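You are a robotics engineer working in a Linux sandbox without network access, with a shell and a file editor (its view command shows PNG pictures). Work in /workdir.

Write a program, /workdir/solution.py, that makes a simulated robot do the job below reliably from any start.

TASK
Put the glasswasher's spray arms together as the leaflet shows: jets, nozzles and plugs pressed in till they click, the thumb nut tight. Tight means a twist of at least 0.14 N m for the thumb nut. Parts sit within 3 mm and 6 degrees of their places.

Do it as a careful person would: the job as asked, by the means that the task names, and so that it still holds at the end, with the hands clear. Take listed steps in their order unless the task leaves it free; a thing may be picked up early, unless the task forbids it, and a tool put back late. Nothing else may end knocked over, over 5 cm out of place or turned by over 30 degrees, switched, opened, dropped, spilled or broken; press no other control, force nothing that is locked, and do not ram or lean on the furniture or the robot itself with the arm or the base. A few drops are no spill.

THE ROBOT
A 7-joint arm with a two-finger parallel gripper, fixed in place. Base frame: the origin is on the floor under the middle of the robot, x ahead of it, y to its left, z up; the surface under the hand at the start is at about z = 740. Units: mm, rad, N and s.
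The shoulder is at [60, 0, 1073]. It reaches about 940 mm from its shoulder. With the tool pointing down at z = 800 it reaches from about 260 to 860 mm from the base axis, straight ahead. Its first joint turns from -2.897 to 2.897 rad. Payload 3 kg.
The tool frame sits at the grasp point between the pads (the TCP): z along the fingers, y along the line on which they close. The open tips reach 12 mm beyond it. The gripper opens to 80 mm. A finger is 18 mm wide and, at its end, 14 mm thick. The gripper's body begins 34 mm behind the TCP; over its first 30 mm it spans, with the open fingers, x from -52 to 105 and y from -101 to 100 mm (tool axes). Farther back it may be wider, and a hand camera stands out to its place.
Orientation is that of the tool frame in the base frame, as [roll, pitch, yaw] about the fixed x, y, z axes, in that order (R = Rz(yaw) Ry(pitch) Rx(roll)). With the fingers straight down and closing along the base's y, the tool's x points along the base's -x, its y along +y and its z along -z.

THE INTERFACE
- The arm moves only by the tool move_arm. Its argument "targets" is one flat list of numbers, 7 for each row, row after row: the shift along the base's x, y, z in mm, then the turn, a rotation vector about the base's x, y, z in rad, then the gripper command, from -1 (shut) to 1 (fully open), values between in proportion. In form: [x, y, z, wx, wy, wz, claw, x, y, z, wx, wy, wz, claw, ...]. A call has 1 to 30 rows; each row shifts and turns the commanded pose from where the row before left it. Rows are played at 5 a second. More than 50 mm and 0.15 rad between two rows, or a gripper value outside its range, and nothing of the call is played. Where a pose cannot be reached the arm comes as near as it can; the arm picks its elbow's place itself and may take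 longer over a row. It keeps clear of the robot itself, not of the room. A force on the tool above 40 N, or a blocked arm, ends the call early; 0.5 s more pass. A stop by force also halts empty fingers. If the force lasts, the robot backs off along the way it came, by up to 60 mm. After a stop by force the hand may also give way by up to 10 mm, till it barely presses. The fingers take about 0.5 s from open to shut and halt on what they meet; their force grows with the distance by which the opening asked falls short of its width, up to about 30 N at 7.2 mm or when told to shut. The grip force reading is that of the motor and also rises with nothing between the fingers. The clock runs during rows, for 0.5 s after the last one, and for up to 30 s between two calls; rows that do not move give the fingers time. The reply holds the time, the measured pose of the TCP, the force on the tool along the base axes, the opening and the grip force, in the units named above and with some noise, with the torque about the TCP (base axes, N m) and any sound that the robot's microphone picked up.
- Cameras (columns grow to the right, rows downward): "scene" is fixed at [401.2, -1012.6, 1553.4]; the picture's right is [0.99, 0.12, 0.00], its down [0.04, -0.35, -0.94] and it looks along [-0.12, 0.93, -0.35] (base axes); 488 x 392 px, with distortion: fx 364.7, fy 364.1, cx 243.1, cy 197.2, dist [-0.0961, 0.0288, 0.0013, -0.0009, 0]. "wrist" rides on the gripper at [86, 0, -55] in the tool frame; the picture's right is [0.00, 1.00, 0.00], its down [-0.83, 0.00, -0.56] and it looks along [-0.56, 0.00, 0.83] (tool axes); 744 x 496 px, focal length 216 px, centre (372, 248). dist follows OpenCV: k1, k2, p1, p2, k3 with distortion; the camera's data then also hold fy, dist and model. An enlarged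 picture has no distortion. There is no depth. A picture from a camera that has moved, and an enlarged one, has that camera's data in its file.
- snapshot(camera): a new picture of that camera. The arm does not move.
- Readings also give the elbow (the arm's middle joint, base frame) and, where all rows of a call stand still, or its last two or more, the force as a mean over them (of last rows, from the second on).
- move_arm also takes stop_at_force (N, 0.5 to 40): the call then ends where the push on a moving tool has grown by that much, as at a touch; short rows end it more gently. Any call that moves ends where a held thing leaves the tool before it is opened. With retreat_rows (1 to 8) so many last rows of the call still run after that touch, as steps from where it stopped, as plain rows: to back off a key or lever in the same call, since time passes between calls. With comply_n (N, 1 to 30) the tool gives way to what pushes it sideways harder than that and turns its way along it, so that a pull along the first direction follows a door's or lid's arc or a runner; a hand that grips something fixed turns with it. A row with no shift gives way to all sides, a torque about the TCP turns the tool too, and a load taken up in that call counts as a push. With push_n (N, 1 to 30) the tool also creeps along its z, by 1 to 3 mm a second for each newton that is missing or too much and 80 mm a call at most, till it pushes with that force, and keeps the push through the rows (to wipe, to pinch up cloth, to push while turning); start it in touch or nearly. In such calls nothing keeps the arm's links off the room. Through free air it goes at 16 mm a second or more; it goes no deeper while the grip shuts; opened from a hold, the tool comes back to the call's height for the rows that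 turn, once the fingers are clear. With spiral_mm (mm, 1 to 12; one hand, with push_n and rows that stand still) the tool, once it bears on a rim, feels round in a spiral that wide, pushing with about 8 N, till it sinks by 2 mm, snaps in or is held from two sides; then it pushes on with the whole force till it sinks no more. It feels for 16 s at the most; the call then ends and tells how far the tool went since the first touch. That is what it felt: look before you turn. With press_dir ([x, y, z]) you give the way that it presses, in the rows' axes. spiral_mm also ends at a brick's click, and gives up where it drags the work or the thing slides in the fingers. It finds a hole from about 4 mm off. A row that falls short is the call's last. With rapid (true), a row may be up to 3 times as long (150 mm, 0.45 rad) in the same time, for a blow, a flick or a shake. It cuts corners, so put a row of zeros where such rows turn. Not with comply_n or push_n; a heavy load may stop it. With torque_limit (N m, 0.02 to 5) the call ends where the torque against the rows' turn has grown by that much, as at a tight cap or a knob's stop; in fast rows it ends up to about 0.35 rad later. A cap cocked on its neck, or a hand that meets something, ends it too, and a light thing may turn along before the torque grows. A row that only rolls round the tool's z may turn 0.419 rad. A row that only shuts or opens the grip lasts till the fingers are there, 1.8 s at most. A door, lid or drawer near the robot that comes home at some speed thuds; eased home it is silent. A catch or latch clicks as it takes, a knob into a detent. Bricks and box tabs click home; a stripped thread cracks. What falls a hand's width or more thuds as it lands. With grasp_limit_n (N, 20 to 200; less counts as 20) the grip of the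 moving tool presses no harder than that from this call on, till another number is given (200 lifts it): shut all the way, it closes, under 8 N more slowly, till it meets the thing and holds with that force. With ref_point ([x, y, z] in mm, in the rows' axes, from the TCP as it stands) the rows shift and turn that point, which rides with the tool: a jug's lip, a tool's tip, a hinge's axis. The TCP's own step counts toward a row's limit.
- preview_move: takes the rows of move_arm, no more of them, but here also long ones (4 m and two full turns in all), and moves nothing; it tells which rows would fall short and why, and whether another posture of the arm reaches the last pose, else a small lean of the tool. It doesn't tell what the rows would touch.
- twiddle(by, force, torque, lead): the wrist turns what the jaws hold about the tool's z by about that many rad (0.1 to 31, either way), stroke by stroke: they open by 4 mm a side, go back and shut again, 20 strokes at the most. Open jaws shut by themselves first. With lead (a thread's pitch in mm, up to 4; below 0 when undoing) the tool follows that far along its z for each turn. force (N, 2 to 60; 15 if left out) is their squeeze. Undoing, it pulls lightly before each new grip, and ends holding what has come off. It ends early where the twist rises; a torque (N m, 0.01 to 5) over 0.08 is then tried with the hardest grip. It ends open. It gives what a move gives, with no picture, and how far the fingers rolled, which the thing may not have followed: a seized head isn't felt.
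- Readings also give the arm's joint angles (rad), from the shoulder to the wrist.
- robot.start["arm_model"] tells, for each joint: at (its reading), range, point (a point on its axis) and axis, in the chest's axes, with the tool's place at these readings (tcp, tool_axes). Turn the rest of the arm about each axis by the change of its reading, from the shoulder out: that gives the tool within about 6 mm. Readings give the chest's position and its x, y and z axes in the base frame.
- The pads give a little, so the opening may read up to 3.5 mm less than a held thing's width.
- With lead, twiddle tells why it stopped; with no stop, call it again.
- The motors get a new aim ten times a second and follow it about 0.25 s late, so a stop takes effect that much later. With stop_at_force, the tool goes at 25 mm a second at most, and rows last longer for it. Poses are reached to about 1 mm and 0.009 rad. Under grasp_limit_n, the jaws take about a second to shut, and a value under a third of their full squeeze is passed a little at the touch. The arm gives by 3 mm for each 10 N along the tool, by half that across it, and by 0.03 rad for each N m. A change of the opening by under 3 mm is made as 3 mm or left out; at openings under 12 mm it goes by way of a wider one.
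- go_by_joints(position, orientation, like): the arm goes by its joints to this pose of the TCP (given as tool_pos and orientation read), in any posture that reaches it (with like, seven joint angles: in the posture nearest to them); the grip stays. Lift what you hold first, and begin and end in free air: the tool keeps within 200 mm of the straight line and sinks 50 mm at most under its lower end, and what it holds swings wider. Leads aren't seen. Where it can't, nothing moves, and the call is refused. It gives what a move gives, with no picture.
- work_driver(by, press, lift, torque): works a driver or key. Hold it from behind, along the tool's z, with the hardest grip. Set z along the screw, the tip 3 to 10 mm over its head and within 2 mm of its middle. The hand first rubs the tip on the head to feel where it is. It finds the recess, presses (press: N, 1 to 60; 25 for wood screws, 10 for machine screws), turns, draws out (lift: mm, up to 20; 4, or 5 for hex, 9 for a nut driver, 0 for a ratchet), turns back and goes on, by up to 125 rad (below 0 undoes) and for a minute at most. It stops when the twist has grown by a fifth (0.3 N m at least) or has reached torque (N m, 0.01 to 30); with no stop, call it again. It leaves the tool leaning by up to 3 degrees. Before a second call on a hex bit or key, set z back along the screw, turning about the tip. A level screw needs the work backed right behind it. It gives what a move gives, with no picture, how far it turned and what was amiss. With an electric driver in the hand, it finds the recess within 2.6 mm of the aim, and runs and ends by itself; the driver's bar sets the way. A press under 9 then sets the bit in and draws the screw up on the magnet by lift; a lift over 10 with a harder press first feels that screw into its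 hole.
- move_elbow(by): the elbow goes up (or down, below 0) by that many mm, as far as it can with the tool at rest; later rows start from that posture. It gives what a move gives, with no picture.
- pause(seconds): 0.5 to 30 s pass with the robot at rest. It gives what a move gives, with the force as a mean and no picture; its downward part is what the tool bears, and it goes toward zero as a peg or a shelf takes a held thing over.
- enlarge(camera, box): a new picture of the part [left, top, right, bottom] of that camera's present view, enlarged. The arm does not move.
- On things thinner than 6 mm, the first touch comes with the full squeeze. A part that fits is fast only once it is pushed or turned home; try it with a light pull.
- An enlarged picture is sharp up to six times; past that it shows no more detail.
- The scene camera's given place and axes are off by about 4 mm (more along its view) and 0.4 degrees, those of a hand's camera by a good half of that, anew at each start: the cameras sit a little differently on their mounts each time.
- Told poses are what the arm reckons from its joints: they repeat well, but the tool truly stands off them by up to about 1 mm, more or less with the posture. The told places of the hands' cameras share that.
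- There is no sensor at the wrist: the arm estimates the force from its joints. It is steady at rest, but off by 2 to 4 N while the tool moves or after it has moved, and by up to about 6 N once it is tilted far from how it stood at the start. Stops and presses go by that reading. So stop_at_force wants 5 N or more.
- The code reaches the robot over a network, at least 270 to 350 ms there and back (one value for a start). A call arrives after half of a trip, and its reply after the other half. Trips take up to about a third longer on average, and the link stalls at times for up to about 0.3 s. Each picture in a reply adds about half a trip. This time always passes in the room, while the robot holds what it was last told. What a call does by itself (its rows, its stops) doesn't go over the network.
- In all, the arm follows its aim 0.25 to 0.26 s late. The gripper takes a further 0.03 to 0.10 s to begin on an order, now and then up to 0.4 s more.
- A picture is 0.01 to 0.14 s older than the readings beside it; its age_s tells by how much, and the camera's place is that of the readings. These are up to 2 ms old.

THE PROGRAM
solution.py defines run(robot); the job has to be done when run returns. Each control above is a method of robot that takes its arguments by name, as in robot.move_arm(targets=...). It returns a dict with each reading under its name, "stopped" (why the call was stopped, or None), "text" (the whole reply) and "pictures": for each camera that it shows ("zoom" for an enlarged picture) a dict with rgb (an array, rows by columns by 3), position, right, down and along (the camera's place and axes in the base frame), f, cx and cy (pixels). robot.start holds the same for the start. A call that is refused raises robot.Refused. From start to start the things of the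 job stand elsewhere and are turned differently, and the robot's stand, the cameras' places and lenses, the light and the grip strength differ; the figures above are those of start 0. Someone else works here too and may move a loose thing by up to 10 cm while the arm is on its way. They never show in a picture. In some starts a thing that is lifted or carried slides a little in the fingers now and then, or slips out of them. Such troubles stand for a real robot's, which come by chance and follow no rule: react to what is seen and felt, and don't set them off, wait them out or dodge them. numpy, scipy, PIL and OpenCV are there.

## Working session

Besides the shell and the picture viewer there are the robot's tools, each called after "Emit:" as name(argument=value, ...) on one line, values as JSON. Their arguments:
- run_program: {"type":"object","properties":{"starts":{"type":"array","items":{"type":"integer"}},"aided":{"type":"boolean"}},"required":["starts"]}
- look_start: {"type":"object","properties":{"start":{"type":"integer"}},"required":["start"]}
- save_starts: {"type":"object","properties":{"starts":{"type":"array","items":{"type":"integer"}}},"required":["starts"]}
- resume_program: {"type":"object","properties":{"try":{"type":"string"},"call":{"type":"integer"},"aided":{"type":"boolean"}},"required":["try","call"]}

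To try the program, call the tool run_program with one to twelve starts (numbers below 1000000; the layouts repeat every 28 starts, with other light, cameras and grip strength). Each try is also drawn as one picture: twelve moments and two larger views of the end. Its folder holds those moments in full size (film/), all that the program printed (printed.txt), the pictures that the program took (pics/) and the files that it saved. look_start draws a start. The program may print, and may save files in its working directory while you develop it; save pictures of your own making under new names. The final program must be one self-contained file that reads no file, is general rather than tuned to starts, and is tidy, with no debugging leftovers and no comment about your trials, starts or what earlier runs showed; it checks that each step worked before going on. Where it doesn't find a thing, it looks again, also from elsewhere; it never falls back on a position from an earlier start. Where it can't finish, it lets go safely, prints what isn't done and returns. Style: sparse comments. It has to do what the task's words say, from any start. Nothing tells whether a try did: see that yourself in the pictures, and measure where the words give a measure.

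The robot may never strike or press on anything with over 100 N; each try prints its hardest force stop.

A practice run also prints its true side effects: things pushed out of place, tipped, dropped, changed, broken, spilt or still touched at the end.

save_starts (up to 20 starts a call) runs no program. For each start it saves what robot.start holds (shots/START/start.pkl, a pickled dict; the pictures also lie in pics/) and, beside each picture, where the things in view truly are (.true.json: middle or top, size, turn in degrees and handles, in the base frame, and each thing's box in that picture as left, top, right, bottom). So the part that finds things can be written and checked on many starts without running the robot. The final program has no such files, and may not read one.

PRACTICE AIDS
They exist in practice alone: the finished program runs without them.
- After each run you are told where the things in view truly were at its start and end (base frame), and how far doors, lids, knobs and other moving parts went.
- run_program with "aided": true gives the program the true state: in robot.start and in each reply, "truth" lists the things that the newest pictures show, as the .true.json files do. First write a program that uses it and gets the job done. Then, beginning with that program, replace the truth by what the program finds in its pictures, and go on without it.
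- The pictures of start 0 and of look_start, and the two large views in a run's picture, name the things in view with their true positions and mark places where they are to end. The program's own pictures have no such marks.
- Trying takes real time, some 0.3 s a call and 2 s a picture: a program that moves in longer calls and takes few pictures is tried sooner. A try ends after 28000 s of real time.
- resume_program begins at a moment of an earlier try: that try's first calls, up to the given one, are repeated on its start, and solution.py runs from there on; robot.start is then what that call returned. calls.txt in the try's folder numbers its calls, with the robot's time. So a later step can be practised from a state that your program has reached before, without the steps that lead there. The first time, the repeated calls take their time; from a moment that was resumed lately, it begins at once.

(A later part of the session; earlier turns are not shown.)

```bash
cd /workdir && cat src/75_plan.py src/80_bench.py
```

```text
SPINS = rot_z(np.radians(np.arange(0, 360, 12)))
HALF_TURNS = rot_z(np.array([0, np.pi]))
HOVER = 65.0
TILTS = np.radians([0, 12, -12, 24, -24, 33, 39, -33, 45, -39, -45, 52, -52, 60, -60, 68, 76, 84, 90])


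def own_frame(part):
    """The thing's frame; a round part's is spun till its y is level."""
    return part.R if part.shape in ARMS else frame_about(part.axis) @ rot_z(np.pi / 2)


def side_grip(shape, tilt, cost, spread=9):
    """The ways to pinch a round part's side with the hand at one tilt to its axis."""
    turn, (low, high) = tool_frame(0.0, tilt), shape.band
    spots = np.array([[x, 0, z] for x in np.arange(-spread, spread + 1, 3.0) for z in np.arange(-1, 15.1, 1.5)])
    line = spots[:, None] + np.linspace(-0.5, 0.5, 31)[:, None] * (high - low) * turn[2]
    touch = ((np.abs(line[..., 0]) < 7.8) & (line[..., 2] < 11)).mean(1) * (high - low)
    costs = ramp(touch, 11, 4) ** 2 + 0.025 * np.abs(spots[:, 0]) + 0.004 * spots[:, 2]
    return SimpleNamespace(turn=turn, places=((low + high) / 2 * UP - spots @ turn.T)[touch > 4], costs=costs[touch > 4],
                           width=2 * shape.radius, cost=cost, spins=SPINS, true=True)


def bar_grip(yaw, tilt, along, heights, width):
    return SimpleNamespace(turn=tool_frame(yaw, tilt), places=np.array([[along, 0, z] for z in heights]), width=width,
                           costs=0.1 * np.arange(len(heights)), cost=2 * abs(tilt) + 0.025 * abs(along),
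                           spins=HALF_TURNS, true=True)


def tilt_cost(tilt):
    """A lowered camera sees the seat edge-on, so such tilts are dear."""
    return 0.7 * abs(tilt) + 0.15 * (tilt < 0) + 4.5 * max(-tilt - 0.35, 0)


def fitting_grips(shape):
    """Grips with which a thing can be put in its place, the handiest first."""
    if shape is WASH_ARM:
        return [bar_grip(yaw, tilt, 0, (55, 57), 22.0) for tilt in (0, -0.2, 0.3, -0.4, 0.5, 0.7) for yaw in (np.pi / 2, 0)]
    if shape is RINSE_ARM:
        return [bar_grip(0, tilt, along, (15.5, 17.5), 22.0 if along else 40.0)
                for tilt in (0, -0.2, 0.3, -0.45, 0.55) for along in (0, 33, -33, 50, -50)]
    if shape is NUT:
        return [side_grip(shape, 0.0, 0.0, 0)]
    return sorted((side_grip(shape, tilt, tilt_cost(tilt)) for tilt in TILTS), key=lambda grip: grip.cost)


def grabs(part):
    """Pinches of a push-fit part from above, across any two spots of it that friction will hold."""
    profile = np.array(part.shape.profile, float)
    section = np.linspace(profile[:-1], profile[1:], 6).reshape(-1, 1, 2)
    outline = (section[..., :1] * heading(np.arange(36) * np.pi / 18) + section[..., 1:] * UP).reshape(-1, 3)
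    spots = np.array([[x, 0, z] for x in np.arange(-9, 9.1, 1.5) for z in np.arange(4, 14, 1.2)])
    grips = []
    for tilt in (0, 0.3, -0.3, 0.6):
        for turn in own_frame(part).T @ tool_frame(np.radians(np.arange(0, 360, 6)), tilt):
            points = outline @ turn
            ends = points[:, 1].min(), points[:, 1].max()
            zones = [points[np.abs(points[:, 1] - end) < 0.6] for end in ends]
            first, second = (zone.mean(0) for zone in zones)
            middle, skew = (first + second) / 2, np.arccos(unit(second - first)[1])
            pads = [spots[:, None] + zone - middle for zone in zones]
            margin = np.min([np.minimum(9 - np.abs(pad[..., 0]), 12 - pad[..., 2]).max(1) for pad in pads], 0)
            costs = ramp(margin, 5, 1) ** 2 + ramp(spots[:, 2], 8, 13) ** 2 + ramp(np.abs(spots[:, 0]), 3, 10) ** 2
            if skew < 0.55:
                grips.append(SimpleNamespace(turn=turn, places=(middle - spots[margin > 1.2]) @ turn.T, costs=costs[margin > 1.2],
                                             width=ends[1] - ends[0], cost=0.5 + 4 * skew ** 2 + abs(tilt),
                                             spins=np.eye(3)[None], true=False))
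    return sorted(grips, key=lambda grip: grip.cost)


def goal_set(origins, frames, costs, lifts, seats=None):
    """Poses in which a thing may be let go, from one of several heights above them."""
    count = len(frames)
    return SimpleNamespace(origins=np.broadcast_to(origins, (count, 3)), frames=np.array(frames),
                           costs=np.broadcast_to(costs, count), lifts=lifts, seats=seats or [None] * count)


class Planner:
    """Chooses the hand's poses for taking and placing; it shuns those that have failed."""

    def __init__(self, arm):
        self.arm, self.failed = arm, []

    def rate(self, things, origins, frames, turn, places, width, margin=6.0):
        """The cost of the hand's pose for each place of a grip and each frame of the thing, and the postures."""
        arm, R, p = self.arm, frames @ turn, origins + (frames @ places.T).transpose(2, 0, 1)
        crowd, strain, q = np.zeros(p.shape[:2]), np.zeros(len(R)), np.zeros((len(R), 7))
        crowd[:, (R[:, 2, 2] > 0.05) | (np.abs(R[:, 2, 1]) > 0.3)] = np.inf

        def check(probes, rise, least, ample):
            k, s = np.nonzero(np.isfinite(crowd))
            if len(k):
                room = slack(things, probes, p[k, s] + rise * UP, R[s], ample)
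                crowd[k, s] = np.maximum(crowd[k, s], np.where(room < least, np.inf, 1.5 * ramp(room, ample, least) ** 2))

        wide = fingers(width + margin).blocks
        check(skin(wide, 30.0), 0, 0.7, 3.0)
        check(HAND_SKIN[::9], 0, 3.0, 12.0)
        live = np.flatnonzero(np.isfinite(crowd).any(0))
        if not len(live):
            return crowd, q
        middle = p[:, live].mean(0)
        q[live], reached = arm.postures(middle, R[live])
        above, lifted = arm.solve(middle + HOVER * UP, R[live], q[live], 10)
        limit, poise = np.minimum(arm.ease(q[live]), arm.ease(above))
        room = arm_slack(things, arm, q[live])
        strain[live] = (ramp(limit, 0.4, 0.08) ** 2 + 1.5 * ramp(poise, 0.16, 0.04) ** 2 + ramp(room, 40, 8) ** 2
                        + 0.3 * (1 + R[live, 2, 2]) + 2 * np.abs(R[live, 2, 1]) + 0.02 * np.abs(q[live, 6]))
        crowd[:, live[~(reached & lifted & (limit > 0.07) & (poise > 0.035) & (room > 6))]] = np.inf
        check(skin(wide, 3.5), 0, 0.7, 3.0)
        check(skin(fingers(width).blocks[[0, 3]], 3.5), 0, 0.7, 3.0)
        check(HAND_SKIN, 0, 3.0, 12.0)
        for rise in (8, 20, 40):
            check(skin(wide, 6.0), rise, 0.7, 3.0)
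        for rise in (35, 70):
            check(HAND_SKIN[::2], rise, 3.0, 12.0)
        for pos, frame in self.failed:
            crowd += 0.8 * (norm(p - pos) < 8) * ((R * frame).sum((1, 2)) > 2.93)
        return crowd + strain, q

    def move(self, things, part, grips, goals, bound=np.inf):
        """The cheapest way to take a thing and bring it to one of the goals, or None."""
        best, own = None, own_frame(part)
        for grip in grips:
            if grip.cost + goals.costs.min() + 0.2 > bound or not len(grip.places):
                continue
            frames = own @ grip.spins
            take, take_q = self.rate(things, part.pos, frames, grip.turn, grip.places, grip.width)
            so_far = grip.cost + grip.costs + take.min(1)
            chosen = np.argsort(so_far)[:10]
            for lift, lift_cost in goals.lifts:
                chosen = chosen[so_far[chosen] + lift_cost + goals.costs.min() < bound]
                if not len(chosen):
                    break
                put, put_q = self.rate(things, goals.origins + lift * UP, goals.frames, grip.turn, grip.places[chosen], grip.width)
                total = so_far[chosen, None] + put + goals.costs + lift_cost
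                row, goal = np.unravel_index(total.argmin(), total.shape)
                if total[row, goal] < bound:
                    k, bound = chosen[row], total[row, goal]
                    spin = take[k].argmin()
                    best = SimpleNamespace(
                        cost=bound, part=part, grip=grip, lift=lift, seat=goals.seats[goal],
                        take_at=part.R.T @ frames[spin] @ grip.places[k], take_turn=part.R.T @ frames[spin] @ grip.turn,
                        take_q=take_q[spin], put_q=put_q[goal], held=Thing(part.shape, -grip.places[k] @ grip.turn, grip.turn.T),
                        target=Thing(part.shape, goals.origins[goal], goals.frames[goal]))
        return best

    def shun(self, plan):
        R = plan.target.R @ plan.held.R.T
        self.failed += [(plan.part.world(plan.take_at), plan.part.R @ plan.take_turn), (plan.target.pos - R @ plan.held.pos, R)]


TOUR = ((0.0, 0.5, 430), (-1.4, 0.5, 420), (-1.4, -0.4, 200), (1.6, -0.4, 200), (1.6, 0.5, 420), (3.0, 0.3, 430))
SCAN = ((0.0, 0.65), (-1.4, 0.6), (1.5, 0.6), (0.1, -0.35), (2.9, 0.45))


def box(middle, half, yaw=0.0, height=40.0):
    return Thing(Shape().block(half, 0, 0, height), at_height(middle, TABLE_Z), rot_z(yaw))


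class Bench:
    """What is known about the things on the table, and the looking that keeps it up to date."""

    def __init__(self, hand):
        self.hand, self.foot = hand, at_height(hand.arm.shoulder, 0)
        self.fixtures, self.trays, self.rack = [TABLE], [], None
        self.loose, self.wanted, self.missed_at = [], dict(KIT), None
        self.stand, self.mounted = None, []

    def placed(self, part):
        return part.moved(self.stand.pos, self.stand.R)

    def things(self, *but):
        every = self.fixtures + self.loose + [self.placed(part) for part in self.mounted]
        return [thing for thing in every if thing not in but]

    def add_mounted(self, part):
        self.mounted.append(part)
        # The two arms have play between them, so only the upper one is followed.
        below = (WASH_ARM, JET, PLUG) if any(part.shape is RINSE_ARM for part in self.mounted) else ()
        self.stand.shape = merged([part for part in self.mounted if part.shape not in below])

    def all_of(self, shape):
        return [thing for thing in self.loose if thing.shape is shape]

    def missing(self, shape):
        return self.wanted[shape] - len(self.all_of(shape))

    def go_to_see(self, middle, yaw, slant, distance, obstacles=()):
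        """Takes the camera to about that viewpoint, or to one near it that the arm can reach."""
        for lean, scale in ((0, 1), (0, 0.88), (-0.15, 1), (-0.15, 0.8), (0.15, 0.85)):
            pose = sight_pose(middle, bearing(middle - self.foot) + yaw, slant + lean, distance * scale)
            try:
                self.hand.travel([*self.things(), *obstacles], *pose)
                return True
            except Retry:
                continue
        return False

    def find_both_trays(self):
        """Wide pictures from high up till two trays are seen side by side."""
        hand, trays, views = self.hand, [], []
        first = bearing(hand.pos - self.foot)
        ways = [way for way in first + 0.55 * np.arange(-6, 7) if abs(way) < 2.8]
        while ways:
            lead = bearing(trays[0].pos - self.foot) if trays else first
            way = ways.pop(int(np.argmin(np.abs(np.array(ways) - lead - 0.1))))
            try:
                hand.travel([TABLE], self.foot + 420 * heading(way) + 1240 * UP, tool_frame(way, 0.05))
            except Retry:
                continue
            views.append(hand.look())
            balance(views[-1], views[-1].raw[465:])
            trays = sorted(trays + find_trays(views[-1], self.foot), key=lambda tray: -tray.support)
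            for one, other in itertools.combinations(trays, 2):
                if 300 < norm(one.pos - other.pos) < 800 and abs(wrap(one.yaw - other.yaw)) < 0.5:
                    return views[-1], sorted([one, other], key=lambda tray: wrap(bearing(tray.pos - self.foot) - way))
        raise GiveUp("the two trays were not found")

    def survey(self):
        hand = self.hand
        wide, (parts_tray, arms_tray) = self.find_both_trays()
        between, yaw, back = (parts_tray.pos + arms_tray.pos) / 2, parts_tray.yaw, parts_tray.R[:, 1]
        wides, centres, hub, leaflet = [wide], [], None, None
        for middle, turn in (((between + arms_tray.pos) / 2, 0.0), (between, -0.7), (between, 0.7)):
            if not (hub and leaflet) and self.go_to_see(middle, turn, 0.3, 540):
                wides.append(hand.look())
                centres.append(hand.look(box(between + 110 * back, 260, yaw).corners()))
                hub = find_level(HUB, centres + wides, Grid(between, 300, 2.5, yaw), [TABLE_Z])
                leaflet = find_leaflet(centres + wides, between + 220 * back + 100 * parts_tray.R[:, 0], yaw)
        if not hub:
            raise GiveUp("the hub was not found")
        arm_views = [hand.look(box(arms_tray.pos, (150, 190), arms_tray.yaw).corners()), *wides]
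        self.stand = hub
        self.add_mounted(Thing(HUB, np.zeros(3)))
        self.fixtures += [leaflet] * bool(leaflet) + find_heaps(wides, Grid(between + 200 * back, (700, 450), 6, yaw))
        rack = find_level(RACK, wides, Grid(parts_tray.pos, (170, 220), 3, yaw), [RACK_Z], yaw + np.radians(range(-10, 11, 2)))
        far, near, holes = [], [], rack.pos if rack else parts_tray.world(RACK_IN_TRAY)
        for turn, slant, distance in TOUR:
            if distance > 300 and self.go_to_see(parts_tray.pos, turn, slant, distance):
                far.append(hand.look(box(parts_tray.pos, (205, 250), yaw).corners()))
            elif distance < 300 and self.go_to_see(holes, turn, slant, distance):
                near.append(hand.look(box(holes, (130, 100), yaw).corners()))
        yaws = yaw + np.radians(np.r_[-10:11:2, 170:191:2])
        racks = (find_level(RACK, [view], Grid(parts_tray.pos, (170, 220), 2, yaw), [RACK_Z], yaws) for view in far)
        self.rack = next(filter(None, racks), None)
        if not self.rack:
            raise GiveUp("the rack was not found")
        calibrate(hand.lens, far + near, self.rack)
        for view in centres + arm_views:
            view.mount(hand.lens.error)
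        square = rot_z(yaw + wrap(self.rack.yaw - yaw, np.pi))
        self.trays = [fit(Thing(TRAY, self.rack.pos - square @ RACK_IN_TRAY, square), far + near, (3, 2, 1), level(1, spin=0.01)),
                      fit(arms_tray, arm_views, (12, 8, 5, 3, 2), level(15, spin=0.1))]
        self.fixtures += [self.rack, *self.trays]
        self.stand = find_level(self.stand.shape, centres, Grid(hub.pos, 110, 2), [TABLE_Z]) or hub
        self.gather(arm_views, box(arms_tray.pos, (200, 240), arms_tray.yaw), ARMS)
        self.gather(far + near, box(parts_tray.pos, (290, 320), yaw), [shape for shape in KIT if shape not in ARMS])
        for shape in KIT:
            self.search(shape)

    def gather(self, views, area, shapes, top=44.0):
        """Finds afresh the loose things of these shapes in an area."""
        half = area.shape.blocks[0, 3:5]
        self.loose = [thing for thing in self.loose
                      if thing.shape not in shapes or (np.abs(area.local(thing.pos)[:2]) > half - 15).any()]
        for shape in shapes:
            if self.missing(shape) <= 0 or not views:
                continue
            others = self.things()
            if shape.profile:
                found = find_push_fits(shape, views, Grid(area.pos, half, 2, area.yaw), others, self.missing(shape), top)
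            elif shape in ARMS:
                found = [find_level(shape, views, Grid(area.pos, half + 120, 2.5, area.yaw), [TRAY_Z - 2],
                                    np.radians(np.arange(0, 180, 1.5)), others)]
            else:
                found = [find_level(shape, views, Grid(area.pos, half + 25, 1.5, area.yaw), [TABLE_Z, TRAY_Z, RACK_Z],
                                    others=others, count=5)]
            self.loose += [thing for thing in found if thing and thing.support > 0.45]

    def scan(self, middle, half, shapes=None):
        """Looks at an area from several sides and finds afresh what lies in it."""
        area, views = box(middle, half), []
        for turn, slant in SCAN:
            if len(views) < 4 and self.go_to_see(area.pos + 12 * UP, turn, slant, 120 + 1.15 * half):
                views.append(self.hand.look(area.corners()))
        if len(views) > 1:
            self.follow_rack(views, area.pos, half + 30)
            self.gather(views, area, shapes or [shape for shape in KIT if shape not in ARMS], 125.0 if shapes else 44.0)

    def rescan(self, thing, half):
        self.scan(thing.pos, *((260, [thing.shape]) if thing.shape in ARMS else (half,)))

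    def search(self, shape):
        """Looks over the table till no thing of this shape is missing."""
        places = [(self.missed_at, 170)] * (self.missed_at is not None)
        places += [(tray.pos + along * tray.R[:, 1], 200) for tray in self.trays[::-1 if shape in ARMS else 1] for along in (-90, 90)]
        places.insert(-2, (self.stand.pos, 230))
        for middle, half in places:
            if self.missing(shape) > 0:
                known, self.loose = self.loose, self.loose[:]
                self.scan(middle, half, [shape])
                self.loose += [thing for thing in known if thing not in self.loose and self.missing(shape) > 0
                               and all(norm(thing.pos - other.pos) > 15 for other in self.loose)]

    def follow_rack(self, views, point, reach):
        if self.rack.distance(point) < reach:
            others = [thing for thing in self.loose if self.rack.distance(thing.pos) < 60]
            trial = fit(self.rack.copy(), views, (4, 2.5, 1.5, 1), level(3, spin=0.02), others)
            if trial.support > 0.55:
                tray = self.trays[0]
                tray.pos, tray.R = trial.world(self.rack.local(tray.pos)), trial.R @ self.rack.R.T @ tray.R
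                self.rack.pos, self.rack.R = trial.pos, trial.R

    def follow_loose(self, part, views):
        """Brings a loose thing's pose up to date from close pictures; False where it isn't as believed."""
        shape, others = part.shape, nearby(self.things(part), part.pos, 170 if part.shape in ARMS else 60)
        if shape.profile:
            lean = 1e-5 if abs(part.axis[2]) > 0.99999 else 0.06
            trial = Window(shape, head_middle(part), views, others, 0.7).fit(part.copy(), 6, level(2, 0.4, lean, lean))
            good = trial.support > 0.75
        else:
            trial = fit(part.copy(), views, (5, 3, 2, 1.5, 1, 1), level(5, 0.7, 0.04 if shape in ARMS else 1e-5), others)
            good = trial.support > 0.5
        if good:
            part.pos, part.R, part.support = trial.pos, trial.R, trial.support
        return good

    def follow_stand(self, views, others=()):
        """Brings the pose of the hub, and of what is on it, up to date from close pictures."""
        turning = any(part.shape is WASH_ARM for part in self.mounted)
        stand, best = self.stand, None
        for turn in (0, 0.07, -0.07, 0.15, -0.15) if turning else (0,):
            trial = Thing(stand.shape, stand.pos, rot_z(stand.yaw + turn))
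            fit(trial, views, (5, 3, 2, 1.5, 1, 0.8), level(4, 1.0, 0.1 if turning else 1e-5, 0.003), others)
            best = trial if best is None or trial.support > best.support else best
            if best.support > 0.6:
                break
        if best.support > 0.42:
            self.stand = best
        return best.support > 0.42

    def find_stand(self):
        """Finds the hub afresh after it has been moved or turned."""
        turning = any(part.shape is WASH_ARM for part in self.mounted)
        yaws = self.stand.yaw + (np.radians(np.arange(-90, 90, 2)) if turning else np.zeros(1))
        views, area = [], box(self.stand.pos, 210, height=130)
        for turn in (0.0, -1.3, 1.3):
            aside = 140 * heading(bearing(area.pos - self.foot) + turn + np.pi / 2) * bool(self.hand.load)
            if self.go_to_see(area.pos + aside + 70 * UP, turn, 0.4, 380):
                views.append(self.hand.look(area.corners()))
                found = find_level(self.stand.shape, views, Grid(area.pos, 290, 2.5), [TABLE_Z], yaws, count=5)
                if found and found.support > 0.45:
                    self.stand = found
                    return
        raise Retry("the hub was not found")
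```

```bash
cd /workdir && cat src/85_choose.py src/90_job.py
```

```text
PUSH_FIT_LIFTS = ((1.0, 0.0), (3.0, 0.15), (4.5, 0.45))
RING_LIFTS = ((0.7, 0.0), (5.0, 0.15), (11.0, 0.35), (22.0, 0.9), (35.0, 1.6), (52.0, 2.4))
GROUND_LIFTS = ((0.8, 0.0), (3.0, 0.4))


def seats(shape):
    """The places of a kind of part, in the frame of the hub with the wash arm along x."""
    if shape in STACK:
        return [Thing(shape, STACK[shape] * UP, rot_z(np.pi / 2 * (shape is RINSE_ARM)))]
    bar = seats(RINSE_ARM if shape is NOZZLE else WASH_ARM)[0]
    return [Thing(shape, bar.world([along, 0, bar.shape.deck])) for along, size in bar.shape.holes.items()
            if 0 < size - shape.stem < 1]


def resting(shape, spot, frames):
    """Where the origin of a part lies when it touches the ground at a spot."""
    return spot - np.outer((np.array(frames)[:, 2] @ skin(shape.blocks, 3.0).T).min(1), UP)


class Chooser:
    """Decides which part goes where next."""

    def __init__(self, bench):
        self.bench, self.planner = bench, Planner(bench.hand.arm)

    def wash_arm_turns(self):
        """Ways to lay the wash arm, dearer where holes would be hard to reach or loose parts covered."""
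        bench, yaws = self.bench, np.radians(np.arange(0, 360, 10))
        spots = bench.stand.pos + np.stack([heading(yaws + k * np.pi / 2) * (125 if k % 2 else 139) for k in range(4)], 1)
        radius = norm((spots - bench.foot)[..., :2])
        costs = (2 * ramp(radius, 700, 820) ** 2 + ramp(radius, 430, 330) ** 2).sum(1)
        costs += ramp(distance_to(bench.fixtures, spots + 90 * UP, 130), 85, 30).sum(1)
        for thing in (thing for thing in bench.loose if thing.shape not in ARMS):
            along, across = np.abs(np.einsum("kij,i->jk", rot_z(yaws), thing.pos - bench.stand.pos)[:2])
            costs += 2 * ramp(np.hypot(np.maximum(along - 156, 0), across), 110, 35) ** 2
            if thing.shape in (NOZZLE, WASHER, NUT):
                costs += ramp(np.hypot(np.maximum(across - 142, 0), along), 110, 35) ** 2
        return rot_z(yaws), costs - costs.min()

    def seat_goals(self, shape, free):
        stand = self.bench.stand
        if shape is WASH_ARM:
            frames, costs = self.wash_arm_turns()
            return goal_set(stand.world(free[0].pos), frames, costs, ((1.0, 0.0), (3.5, 0.2)), free * len(frames))
        spins = HALF_TURNS if shape is RINSE_ARM else SPINS
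        origins = np.repeat([stand.world(seat.pos) for seat in free], len(spins), 0)
        frames = np.concatenate([rot_z(stand.yaw + seat.yaw) @ spins for seat in free])
        lifts = PUSH_FIT_LIFTS if shape.profile else RING_LIFTS[:1 if shape is NUT else 3 if shape in ARMS else None]
        costs = 0.005 * norm((origins - stand.pos)[:, :2])
        return goal_set(origins, frames, costs - costs.min(), lifts, [seat for seat in free for _ in spins])

    def rack_goals(self, shape):
        """The empty holes of the rack in which a part of this shape can be stood up."""
        holes = self.bench.rack.world(RACK.holes[(RACK.bores > shape.stem) & (RACK.bores < shape.radius - 1.5)])
        holes = holes[distance_to(self.bench.loose, holes + 5 * UP, 30.0) > shape.radius + 3]
        if len(holes):
            return goal_set(np.repeat(holes, len(SPINS), 0), np.tile(SPINS, (len(holes), 1, 1)), 0.0, PUSH_FIT_LIFTS)
        return None

    def free_spots(self, part):
        """The roomiest places on the trays and between them, as points on the ground."""
        bench = self.bench
        corners = np.vstack([tray.world([[x, y, 0] for x in (-95, 95) for y in (-140, 140)]) for tray in bench.trays])
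        outline = cv2.convexHull(corners[:, :2].astype(np.float32))
        grid = Grid(corners.mean(0), 520, 20.0)
        points = grid.world(np.argwhere(np.ones(grid.shape)), TABLE_Z)
        points = points[[cv2.pointPolygonTest(outline, tuple(point[:2]), False) > 0 for point in points]]
        points[distance_to(bench.trays, points + 2 * UP, 1.0) < 0, 2] = TRAY_Z
        rims = np.min([np.abs((np.abs(tray.local(points)[:, :2]) - [125, 170]).max(1)) for tray in bench.trays], 0)
        others = [thing for thing in bench.things(part, TABLE) if thing.shape is not TRAY]
        room = np.min([distance_to(others, points + rise * UP, 150.0) for rise in (8, 55, 95)], 0)
        scores = np.minimum(np.minimum(room, 45 + rims), 110) - 0.15 * np.abs(norm((points - bench.foot)[:, :2]) - 560)
        scores -= 0.05 * norm(points - part.pos)
        scores[(rims < 35) | (room < 35)] = -np.inf
        spots = []
        while len(spots) < 3 and np.isfinite(scores.max()):
            spots.append(points[scores.argmax()])
            scores[norm(points - spots[-1]) < 90] = -np.inf
        return spots

    def straight(self, part, goals):
        return self.planner.move(self.bench.things(part), part, fitting_grips(part.shape), goals)

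    def aside(self, part, goals=None):
        """A plan to lay a part in a free spot, from where it can go on to the goals."""
        shape, things, move = part.shape, self.bench.things(part), self.planner.move
        leans = np.radians([90, 97, 104, 110, 82] if shape.profile else [0])
        onward_grips = [side_grip(shape, tilt, tilt_cost(tilt) - 0.9 * bool(shape.profile))
                        for tilt in np.radians([76, 68, -45] if shape.profile else [0, 39])]
        for spot in self.free_spots(part):
            yaws, costs = np.radians(np.arange(0, 360, 30)), np.zeros(12)
            if goals:
                frames = rot_z(yaws if shape.profile else np.zeros(1)) @ rot([0, leans[0], 0])
                onward = [move(things, Thing(shape, origin, frame), onward_grips[:1 if shape is NUT else 3], goals)
                          for origin, frame in zip(resting(shape, spot, frames), frames)]
                costs += [0.5 * plan.cost if plan else np.inf for plan in onward]
            yaws, costs = yaws[np.isfinite(costs)], costs[np.isfinite(costs)]
            if not len(yaws):
                continue
            frames = [rot_z(yaw) @ rot([0, lean, 0]) @ half for yaw in yaws for lean in leans for half in HALF_TURNS]
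            laid = goal_set(resting(shape, spot, frames), frames,
                            np.add.outer(costs, 2.5 * np.abs(leans - leans[0])).repeat(2), GROUND_LIFTS)
            plan = move(things, part, [side_grip(shape, tilt, 0.0) for tilt in np.radians(np.arange(-180, 180, 7.5))], laid)
            if shape.profile and (not goals or abs(part.axis[2]) < 0.7):
                frames = rot_z(yaws - bearing(part.axis)) @ own_frame(part)
                as_it_is = goal_set(resting(shape, spot, frames), frames, costs, GROUND_LIFTS)
                plan = move(things, part, grabs(part), as_it_is, plan.cost if plan else np.inf) or plan
            if plan:
                return plan
        return None

    def good_moves(self, parts, goals):
        """Plans with the cost up to which each is taken at once; awkward parts go while there is room."""
        fallen = [part for part in parts if part.axis[2] < 0.9]
        for part in fallen:
            yield self.straight(part, goals), 3.2
        for part in fallen:
            yield self.aside(part, goals), 4.0
        for part in parts[len(fallen):]:
            yield self.straight(part, goals), 3.5

    def last_resorts(self, parts, goals):
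        bench, shape = self.bench, parts[0].shape
        if shape not in ARMS:
            for part in (part for part in parts if part.axis[2] >= 0.9):
                yield self.aside(part, goals)
        for part in parts:
            if shape.profile and not self.in_the_open(part):
                yield self.aside(part)
        holes = shape.profile and self.rack_goals(shape)
        for part in (part for part in parts if holes and part.axis[2] < 0.9):
            yield self.straight(part, holes) or self.aside(part, holes)
        for reach in (35, 70, 120):
            for blocker in nearby([thing for thing in bench.loose if thing.shape not in ARMS], parts[0].pos, reach):
                yield blocker not in parts and self.aside(blocker)

    def in_the_open(self, part):
        return any(norm(spot - part.pos) < 50 for spot in self.free_spots(part))

    def choose(self, shape, free):
        """The best next move toward getting one more part of this shape into a free seat."""
        bench, goals, best = self.bench, self.seat_goals(shape, free), None
        parts = sorted((thing for thing in bench.loose if thing.shape is shape),
                       key=lambda thing: (thing.axis[2] >= 0.9, -norm(thing.pos - bench.foot)))
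        for plan, limit in self.good_moves(parts, goals):
            if plan and plan.cost < limit:
                return plan
            best = plan if plan and (not best or plan.cost < best.cost) else best
        return best or next(filter(None, self.last_resorts(parts, goals)), None)


NUT_PITCH, NUT_TORQUE = 1.25, 0.22
NUDGES = ((0, 0), (2.5, 0), (-2.5, 0), (0, 2.2), (0, -2.2), (5, 0), (-5, 0))
ORDER = (BUSH, WASH_ARM, JET, PLUG, SPACER, RINSE_ARM, NOZZLE, WASHER, NUT)


class Job:
    """The handling of the parts, one after another."""

    def __init__(self, robot):
        self.hand = Hand(robot)
        self.bench = Bench(self.hand)
        self.chooser = Chooser(self.bench)
        self.plan, self.gripped, self.doubts = None, None, []

    def next_plan(self, shape, free):
        bench = self.bench
        if not bench.all_of(shape):
            bench.search(shape)
        if not bench.all_of(shape):
            raise Retry(f"no {shape.name} was found")
        plan = self.chooser.choose(shape, free)
        if not plan:
            bench.rescan(bench.all_of(shape)[0], 70)
            raise Retry(f"there is no way to take the {shape.name}")
        plan.spin = bench.stand.R.T @ plan.target.R
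        return plan

    def close_up(self, thing, reach):
        return self.hand.look(thing.world(skin([[0, 0, 8, reach, reach, 16, 0]], 2 * reach)))

    def take_pose(self, height):
        plan = self.plan
        return plan.part.world(plan.take_at) + height * UP, plan.part.R @ plan.take_turn

    def take(self):
        hand, bench, part, grip = self.hand, self.bench, self.plan.part, self.plan.grip
        reach = 150 if part.shape in ARMS else 42
        hand.travel(bench.things(), *self.take_pose(HOVER), self.plan.take_q)
        hand.grip(grip.width + 6)
        bench.missed_at, views = part.pos, [self.close_up(part, reach)]
        bench.follow_rack(views, part.pos, 25)
        if part.shape.profile:
            shown = part.views + views
            rival = fit_any_way(part.shape, head_middle(part), shown, nearby(bench.things(part), part.pos))
            if rival.support > 0.85 and rival.axis @ part.axis < np.cos(0.12):
                part.pos, part.R, part.views = rival.pos, rival.R, shown
                raise Retry("the part lies otherwise")
        for height in (24, 0):
            if not bench.follow_loose(part, views):
                hand.line(*self.take_pose(HOVER), 20.0)
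                bench.rescan(part, 130)
                raise Retry("the part is not where it was")
            if not hand.feel_to(*self.take_pose(height), step=4.0 if height else 2.5, near=2.5):
                raise Retry("the fingers met something")
            if height:
                views.append(self.close_up(part, reach))
        self.gripped = self.plan.held.copy()
        self.gripped.pos += (self.take_pose(0)[0] - hand.pos) @ hand.R * [1, 0, 1]
        hand.grip(0)
        if not -4.5 - 3 * (not grip.true) < hand.width - grip.width < 2.5:
            raise Retry("the grip missed")
        bench.loose.remove(part)
        hand.load = self.gripped
        hand.line(hand.pos + 14 * UP, step=4.0)
        hand.check_load()
        hand.rise(HOVER - 14)
        hand.check_load()

    def look_past_load(self, points):
        """Measures how the thing sits between the pads, and gives the picture with the thing masked."""
        hand, trials = self.hand, []
        hand.check_load()
        view = hand.look(np.vstack([points, hand.carried().corners(8)]), at_load=True)
        start, others = self.gripped.moved(hand.pos, hand.R), nearby(self.bench.things(), hand.pos, 120)
        shape, side = start.shape, hand.R[:, 1]
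        across = unit(np.cross(start.pos - view.eye, side))
        window = shape.profile and Window(shape, head_middle(hand.carried()), [view], others, 0.6)
        for slide, turn in ((0, 0.005), (0, 0.08), (2.5, 0.08), (5, 0.08), (8, 0.08), (12, 0.08))[bool(window or shape in ARMS):]:
            trial = Thing(shape, start.pos - slide * UP, start.R)
            if window:
                window.fit(trial, 8, [0.7, 1.0, 2.0, 0.005, turn, 0.005], np.column_stack([np.cross(side, across), side, across]))
            else:
                fit(trial, [view], (4, 2.5, 1.5, 1, 0.8), [2.5, 1.0, 2.5, 0.005, turn, 0.005], axes=hand.R)
            stray = abs((trial.pos + slide * UP - start.pos) @ across) if window else 0.0
            trials.append((trial.support - 0.03 * max(stray - 1.2, 0) - 0.004 * len(trials), trial))
            if trial.support > (0.85 if window else 0.7) and stray < 1.2:
                break
        best = max(trials, key=lambda trial: trial[0])[1]
        if best.support > (0.7 if window else 0.4):
            hand.load = Thing(shape, (best.pos - hand.pos) @ hand.R, hand.R.T @ best.R)
            hand.load.support = best.support
        view.hide([hand.carried()], 1.0)
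        return view

    def pose_over(self, target, height):
        """The tool pose that has the held thing straight above its target."""
        load, R = self.hand.load, target.R @ self.plan.held.R.T
        R = turn_onto(R @ load.axis, target.axis) @ R
        if load.shape in ARMS:
            R = rot_z(wrap(target.yaw - bearing(R @ load.R[:, 0]))) @ R
        return target.pos + height * UP - R @ load.pos, R

    def let_go(self):
        hand = self.hand
        hand.grip(max(self.plan.grip.width, hand.width + 1) + 6)
        hand.load = None
        hand.line(hand.pos + 20 * UP, step=7.0)
        hand.rise(35)

    def set_down(self, target, lift, posture):
        """Stands or lays the held thing on the ground or in a hole of the rack, and looks how it came to rest."""
        hand, bench = self.hand, self.bench
        hand.travel(bench.things(), *self.pose_over(target, HOVER), posture)
        hand.feel_to(*self.pose_over(target, 22))
        hand.check_load()
        if self.plan.grip.true:
            view, on_rack = self.look_past_load(target.corners(35)), bench.rack.local(target.pos)
            bench.follow_rack([view], target.pos, 1)
            target.pos = bench.rack.world(on_rack)
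        hand.feel_to(*self.pose_over(target, 11))
        hand.feel_to(*self.pose_over(target, lift - 0.5), step=1.5, force=6.0)
        hand.check_load()
        self.let_go()
        bench.missed_at = target.pos
        bench.rescan(target, 70)

    def put_back(self):
        plan = self.plan
        self.set_down(Thing(plan.part.shape, plan.part.pos, self.take_pose(0)[1] @ plan.held.R), 1.0, plan.take_q)

    def height_over(self, seat):
        return self.bench.stand.local(self.hand.carried().pos)[2] - seat.pos[2]

    def seat_pose(self, height, nudge=(0, 0)):
        """The tool pose that has the held thing that high over its seat."""
        stand, plan = self.bench.stand, self.plan
        p, R = self.pose_over(Thing(plan.seat.shape, stand.world(plan.seat.pos), stand.R @ plan.spin), height)
        side = unit(at_height(R[:, 1], 0))
        return p + nudge[0] * np.cross(UP, side) + nudge[1] * side, R

    def look_at_seat(self, earlier=()):
        bench, shape = self.bench, self.plan.seat.shape
        reach = 48 if shape.profile else 150 if shape in ARMS else 75
        view = self.look_past_load(bench.stand.world(self.plan.seat.pos + skin([[0, 0, 0, reach, reach, 10, 0]], 2 * reach)))
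        if not bench.follow_stand([*earlier, view]):
            self.hand.rise(40)
            bench.find_stand()
            raise Retry("the hub was moved")
        return view

    def lower_in(self, entry, nudge):
        """Lowers the held thing from just over its seat; tells whether it went in."""
        hand, plan, seat = self.hand, self.plan, self.plan.seat
        hand.line(*self.seat_pose(entry + 2.5, nudge), step=2.0)
        if seat.shape is NUT:
            hand.feel_to(*self.seat_pose(entry - 4, nudge), step=1.0, force=6.0)
            return self.height_over(seat) < entry - 2
        if seat.shape.profile:
            # The rinse arm rocks on the sleeve, so a miss is felt only well below the seat.
            rock = 0.05 * norm(seat.pos[:2]) * (seat.shape is NOZZLE)
            hand.feel_to(*self.seat_pose(plan.lift - rock, nudge), step=1.5, force=8.0)
            inside = self.height_over(seat) < max(plan.lift + 1.7, 4.0) - rock
            if inside and rock:
                hand.line(*self.seat_pose(plan.lift, nudge), step=1.5)
            return inside
        if hand.feel_to(*self.seat_pose(entry - 7, nudge), step=1.5, near=3.0, tries=1):
            hand.feel_to(*self.seat_pose(plan.lift), step=3.0, force=12.0)
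        return self.height_over(seat) < max(plan.lift + 2.5, 5.0)

    def bring(self):
        """Lines the held thing up over its seat and lowers it in, feeling round after a miss."""
        hand, seat, nudges = self.hand, self.plan.seat, list(NUDGES)
        entry = STEM if seat.shape.profile else SPINDLE_TIP - seat.pos[2]
        p, R = self.seat_pose(entry + 40)
        hand.travel(self.bench.things(), p + 70 * R[:, 1] * (seat.shape in ARMS), R, self.plan.put_q)
        first = self.look_at_seat()
        hand.line(*self.seat_pose(entry + 25), step=12.0)
        for _ in range(len(nudges)):
            hand.feel_to(*self.seat_pose(entry + 5))
            self.look_at_seat([first])
            p, R = self.seat_pose(entry + 5)
            if norm(p - hand.pos) > 3 or norm(rotvec(R @ hand.R.T)) > 0.06:
                continue
            inside = self.lower_in(entry, nudges.pop(0))
            hand.check_load()
            if inside:
                return
            hand.line(hand.pos + (entry + 5 - self.height_over(seat)) * UP, step=5.0)
        hand.rise(40)
        raise Retry(f"the {seat.shape.name} does not go into its place")

    def seated(self, seat, allowance):
        """Whether a fresh picture shows the part in its seat."""
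        bench, shape = self.bench, seat.shape
        view = self.close_up(bench.placed(seat), 150 if shape in ARMS else 50)
        bench.follow_stand([view], [bench.placed(seat)])
        part = bench.placed(seat)
        others = nearby(bench.things(), part.pos, 170)
        if shape.profile:
            trial = Window(shape, head_middle(part), [view], others, 0.7).fit(part.copy(), 8, level(0.4, 3, 0.02, 0.02))
        else:
            trial = fit(part.copy(), [view], (4, 3, 2, 1.5, 1), level(1, 3, 0.1 if shape in ARMS else 1e-5), others)
        return trial.support > (0.7 if shape.profile else 0.4) and norm(trial.pos - part.pos) < allowance

    def confirm(self, seat, allowance):
        """Makes sure that a part is in its seat, from other sides if need be."""
        bench, part = self.bench, self.bench.placed(seat)
        if self.seated(seat, allowance):
            return True
        obstacles = [Thing(Shape().block(160 if seat.shape in ARMS else 25, 0, 0, 100), part.pos)]
        return any(bench.go_to_see(part.pos, turn, 0.5, 330 if seat.shape in ARMS else 230, obstacles)
                   and self.seated(seat, allowance) for turn in (0.0, 1.5, -1.5))

    def press_home(self, seat):
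        """Pushes a part into its hole with the shut fingertips till it clicks."""
        hand, bench, planner = self.hand, self.bench, self.chooser.planner
        things, top, options = bench.things(), seat.pos + (seat.shape.high + 1) * UP, []
        for tilt in (0, 0.15, -0.15, 0.3, -0.3, 0.5):
            turn = tool_frame(0.0, tilt)
            place = turn @ [8.0 * np.sign(tilt), 0, -12]
            costs, postures = planner.rate(things, bench.stand.world(top), SPINS, turn, place[None], 0.0, 0.0)
            costs = costs[0] + 3 * abs(tilt) + 0.3 * (tilt != 0) + 0.1 * np.abs(postures - hand.q).max(1)
            options += [(cost, spin @ place, spin @ turn, q) for cost, spin, q in zip(costs, SPINS, postures)]
        cost, place, R, q = min(options, key=lambda option: option[0])
        if not np.isfinite(cost):
            return
        hand.aim_claw(0)
        hover = (things + [bench.placed(seat)], bench.stand.world(top) + place + 30 * UP, R, q)
        hand.travel(*hover)
        if not self.confirm(seat, 5.0):
            raise Retry(f"the {seat.shape.name} is not in its hole")
        if norm(hand.pos - hover[1]) > 10:
            hand.travel(*hover)
        goal, clicks = bench.stand.world(top) + place, hand.clicks
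        planner.failed.append((goal, R))
        hand.feel_to(goal + 4 * UP, R)
        rest, radius = hand.force, norm(seat.pos[:2])
        outward, floor = unit(at_height(goal - bench.stand.pos, 0)), goal[2] - 8 - 0.16 * radius * (seat.shape is NOZZLE)
        hand.line(goal, R, step=1.5)
        while hand.clicks == clicks and not hand.stopped and hand.force[2] - rest[2] < 30 and hand.pos[2] > floor:
            # The push gives way sideways, and leans toward the spindle so that the hub does not tip.
            felt = hand.force - rest
            give = 0.05 * (at_height(felt, 0) - 0.15 * felt[2] * outward * (radius > 100))
            hand.play(np.tile(give - UP * (1.0 if felt[2] > 8 else 1.5), (2, 1)))
        hand.line(at_height(hand.pos, goal[2] + 4), step=3.0)
        hand.rise(40)

    def screw_down(self):
        hand = self.hand
        for _ in range(5):
            hand.read(hand.robot.twiddle(by=25, torque=NUT_TORQUE, lead=NUT_PITCH))
            if "torque asked" in hand.text:
                break
        else:
            self.doubts.append("the thumb nut did not come tight")
        hand.aim_claw(hand.width)

    def mount(self):
        hand, bench, seat = self.hand, self.bench, self.plan.seat
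        shape, clicks = seat.shape, hand.clicks
        self.bring()
        if shape is WASH_ARM:
            bench.stand.R = rot_z(hand.carried().yaw)
        bench.missed_at = bench.stand.world(seat.pos)
        if shape is NUT:
            self.screw_down()
        self.let_go()
        if shape.profile:
            for _ in range(3):
                if hand.clicks == clicks:
                    self.press_home(seat)
            if hand.clicks == clicks:
                self.doubts.append(f"a {shape.name} did not click")
        elif not self.confirm(seat, 3.0):
            bench.search(shape)
            if bench.all_of(shape):
                raise Retry(f"the {shape.name} fell off")
            self.doubts.append(f"the {shape.name} was not seen in its place")
        bench.add_mounted(seat)
        bench.wanted[shape] -= 1

    def recover(self):
        """Gets the hand clear after a failed attempt; what it holds firmly stays in it."""
        hand, bench = self.hand, self.bench
        if hand.load and hand.holds():
            return
        if hand.load:
            bench.missed_at = hand.lost_at
        elif hand.holds():
            hand.grip(hand.width + 8)
        hand.load = None
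        if hand.pos[2] < 880:
            hand.line(hand.pos + 20 * UP, step=7.0)
            hand.rise(45)
        if self.plan and bench.missing(self.plan.part.shape) > 0:
            bench.search(self.plan.part.shape)

    def fit_all(self, shape):
        hand, free, troubles, carried_troubles = self.hand, seats(shape), 0, 0
        while free:
            try:
                if not hand.load:
                    self.plan, carried_troubles = None, 0
                    self.plan = self.next_plan(shape, free)
                    self.take()
                if carried_troubles % 3 == 2:
                    self.put_back()
                elif self.plan.seat:
                    self.mount()
                    free.remove(self.plan.seat)
                    troubles = -1
                else:
                    self.set_down(self.plan.target, self.plan.lift, self.plan.put_q)
                reason = f"the {shape.name} cannot be brought to its place"
            except (Retry, hand.robot.Refused) as trouble:
                reason, carried_troubles = str(trouble), carried_troubles + 1
                if self.plan:
                    self.chooser.planner.shun(self.plan)
                self.recover()
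            troubles += 1
            if troubles > 12:
                raise GiveUp(reason)

    def stand_back(self):
        """Lets go of whatever is held and takes the hand clear."""
        hand = self.hand
        if hand.load:
            try:
                self.put_back()
            except (Retry, hand.robot.Refused):
                hand.feel_to(at_height(hand.pos, TABLE_Z + 14))
                self.let_go()
        hand.rise(np.clip(1020 - hand.pos[2], 0, 150))


def run(robot):
    job = Job(robot)
    try:
        job.bench.survey()
        for shape in ORDER:
            job.fit_all(shape)
    except GiveUp as reason:
        left = ", ".join(f"{count} x {shape.name}" for shape, count in job.bench.wanted.items() if count)
        job.doubts.append(f"{reason}; not fitted: {left}")
    job.stand_back()
    print("Not done: " + "; ".join(job.doubts) if job.doubts else "The spray arms are assembled.")
```

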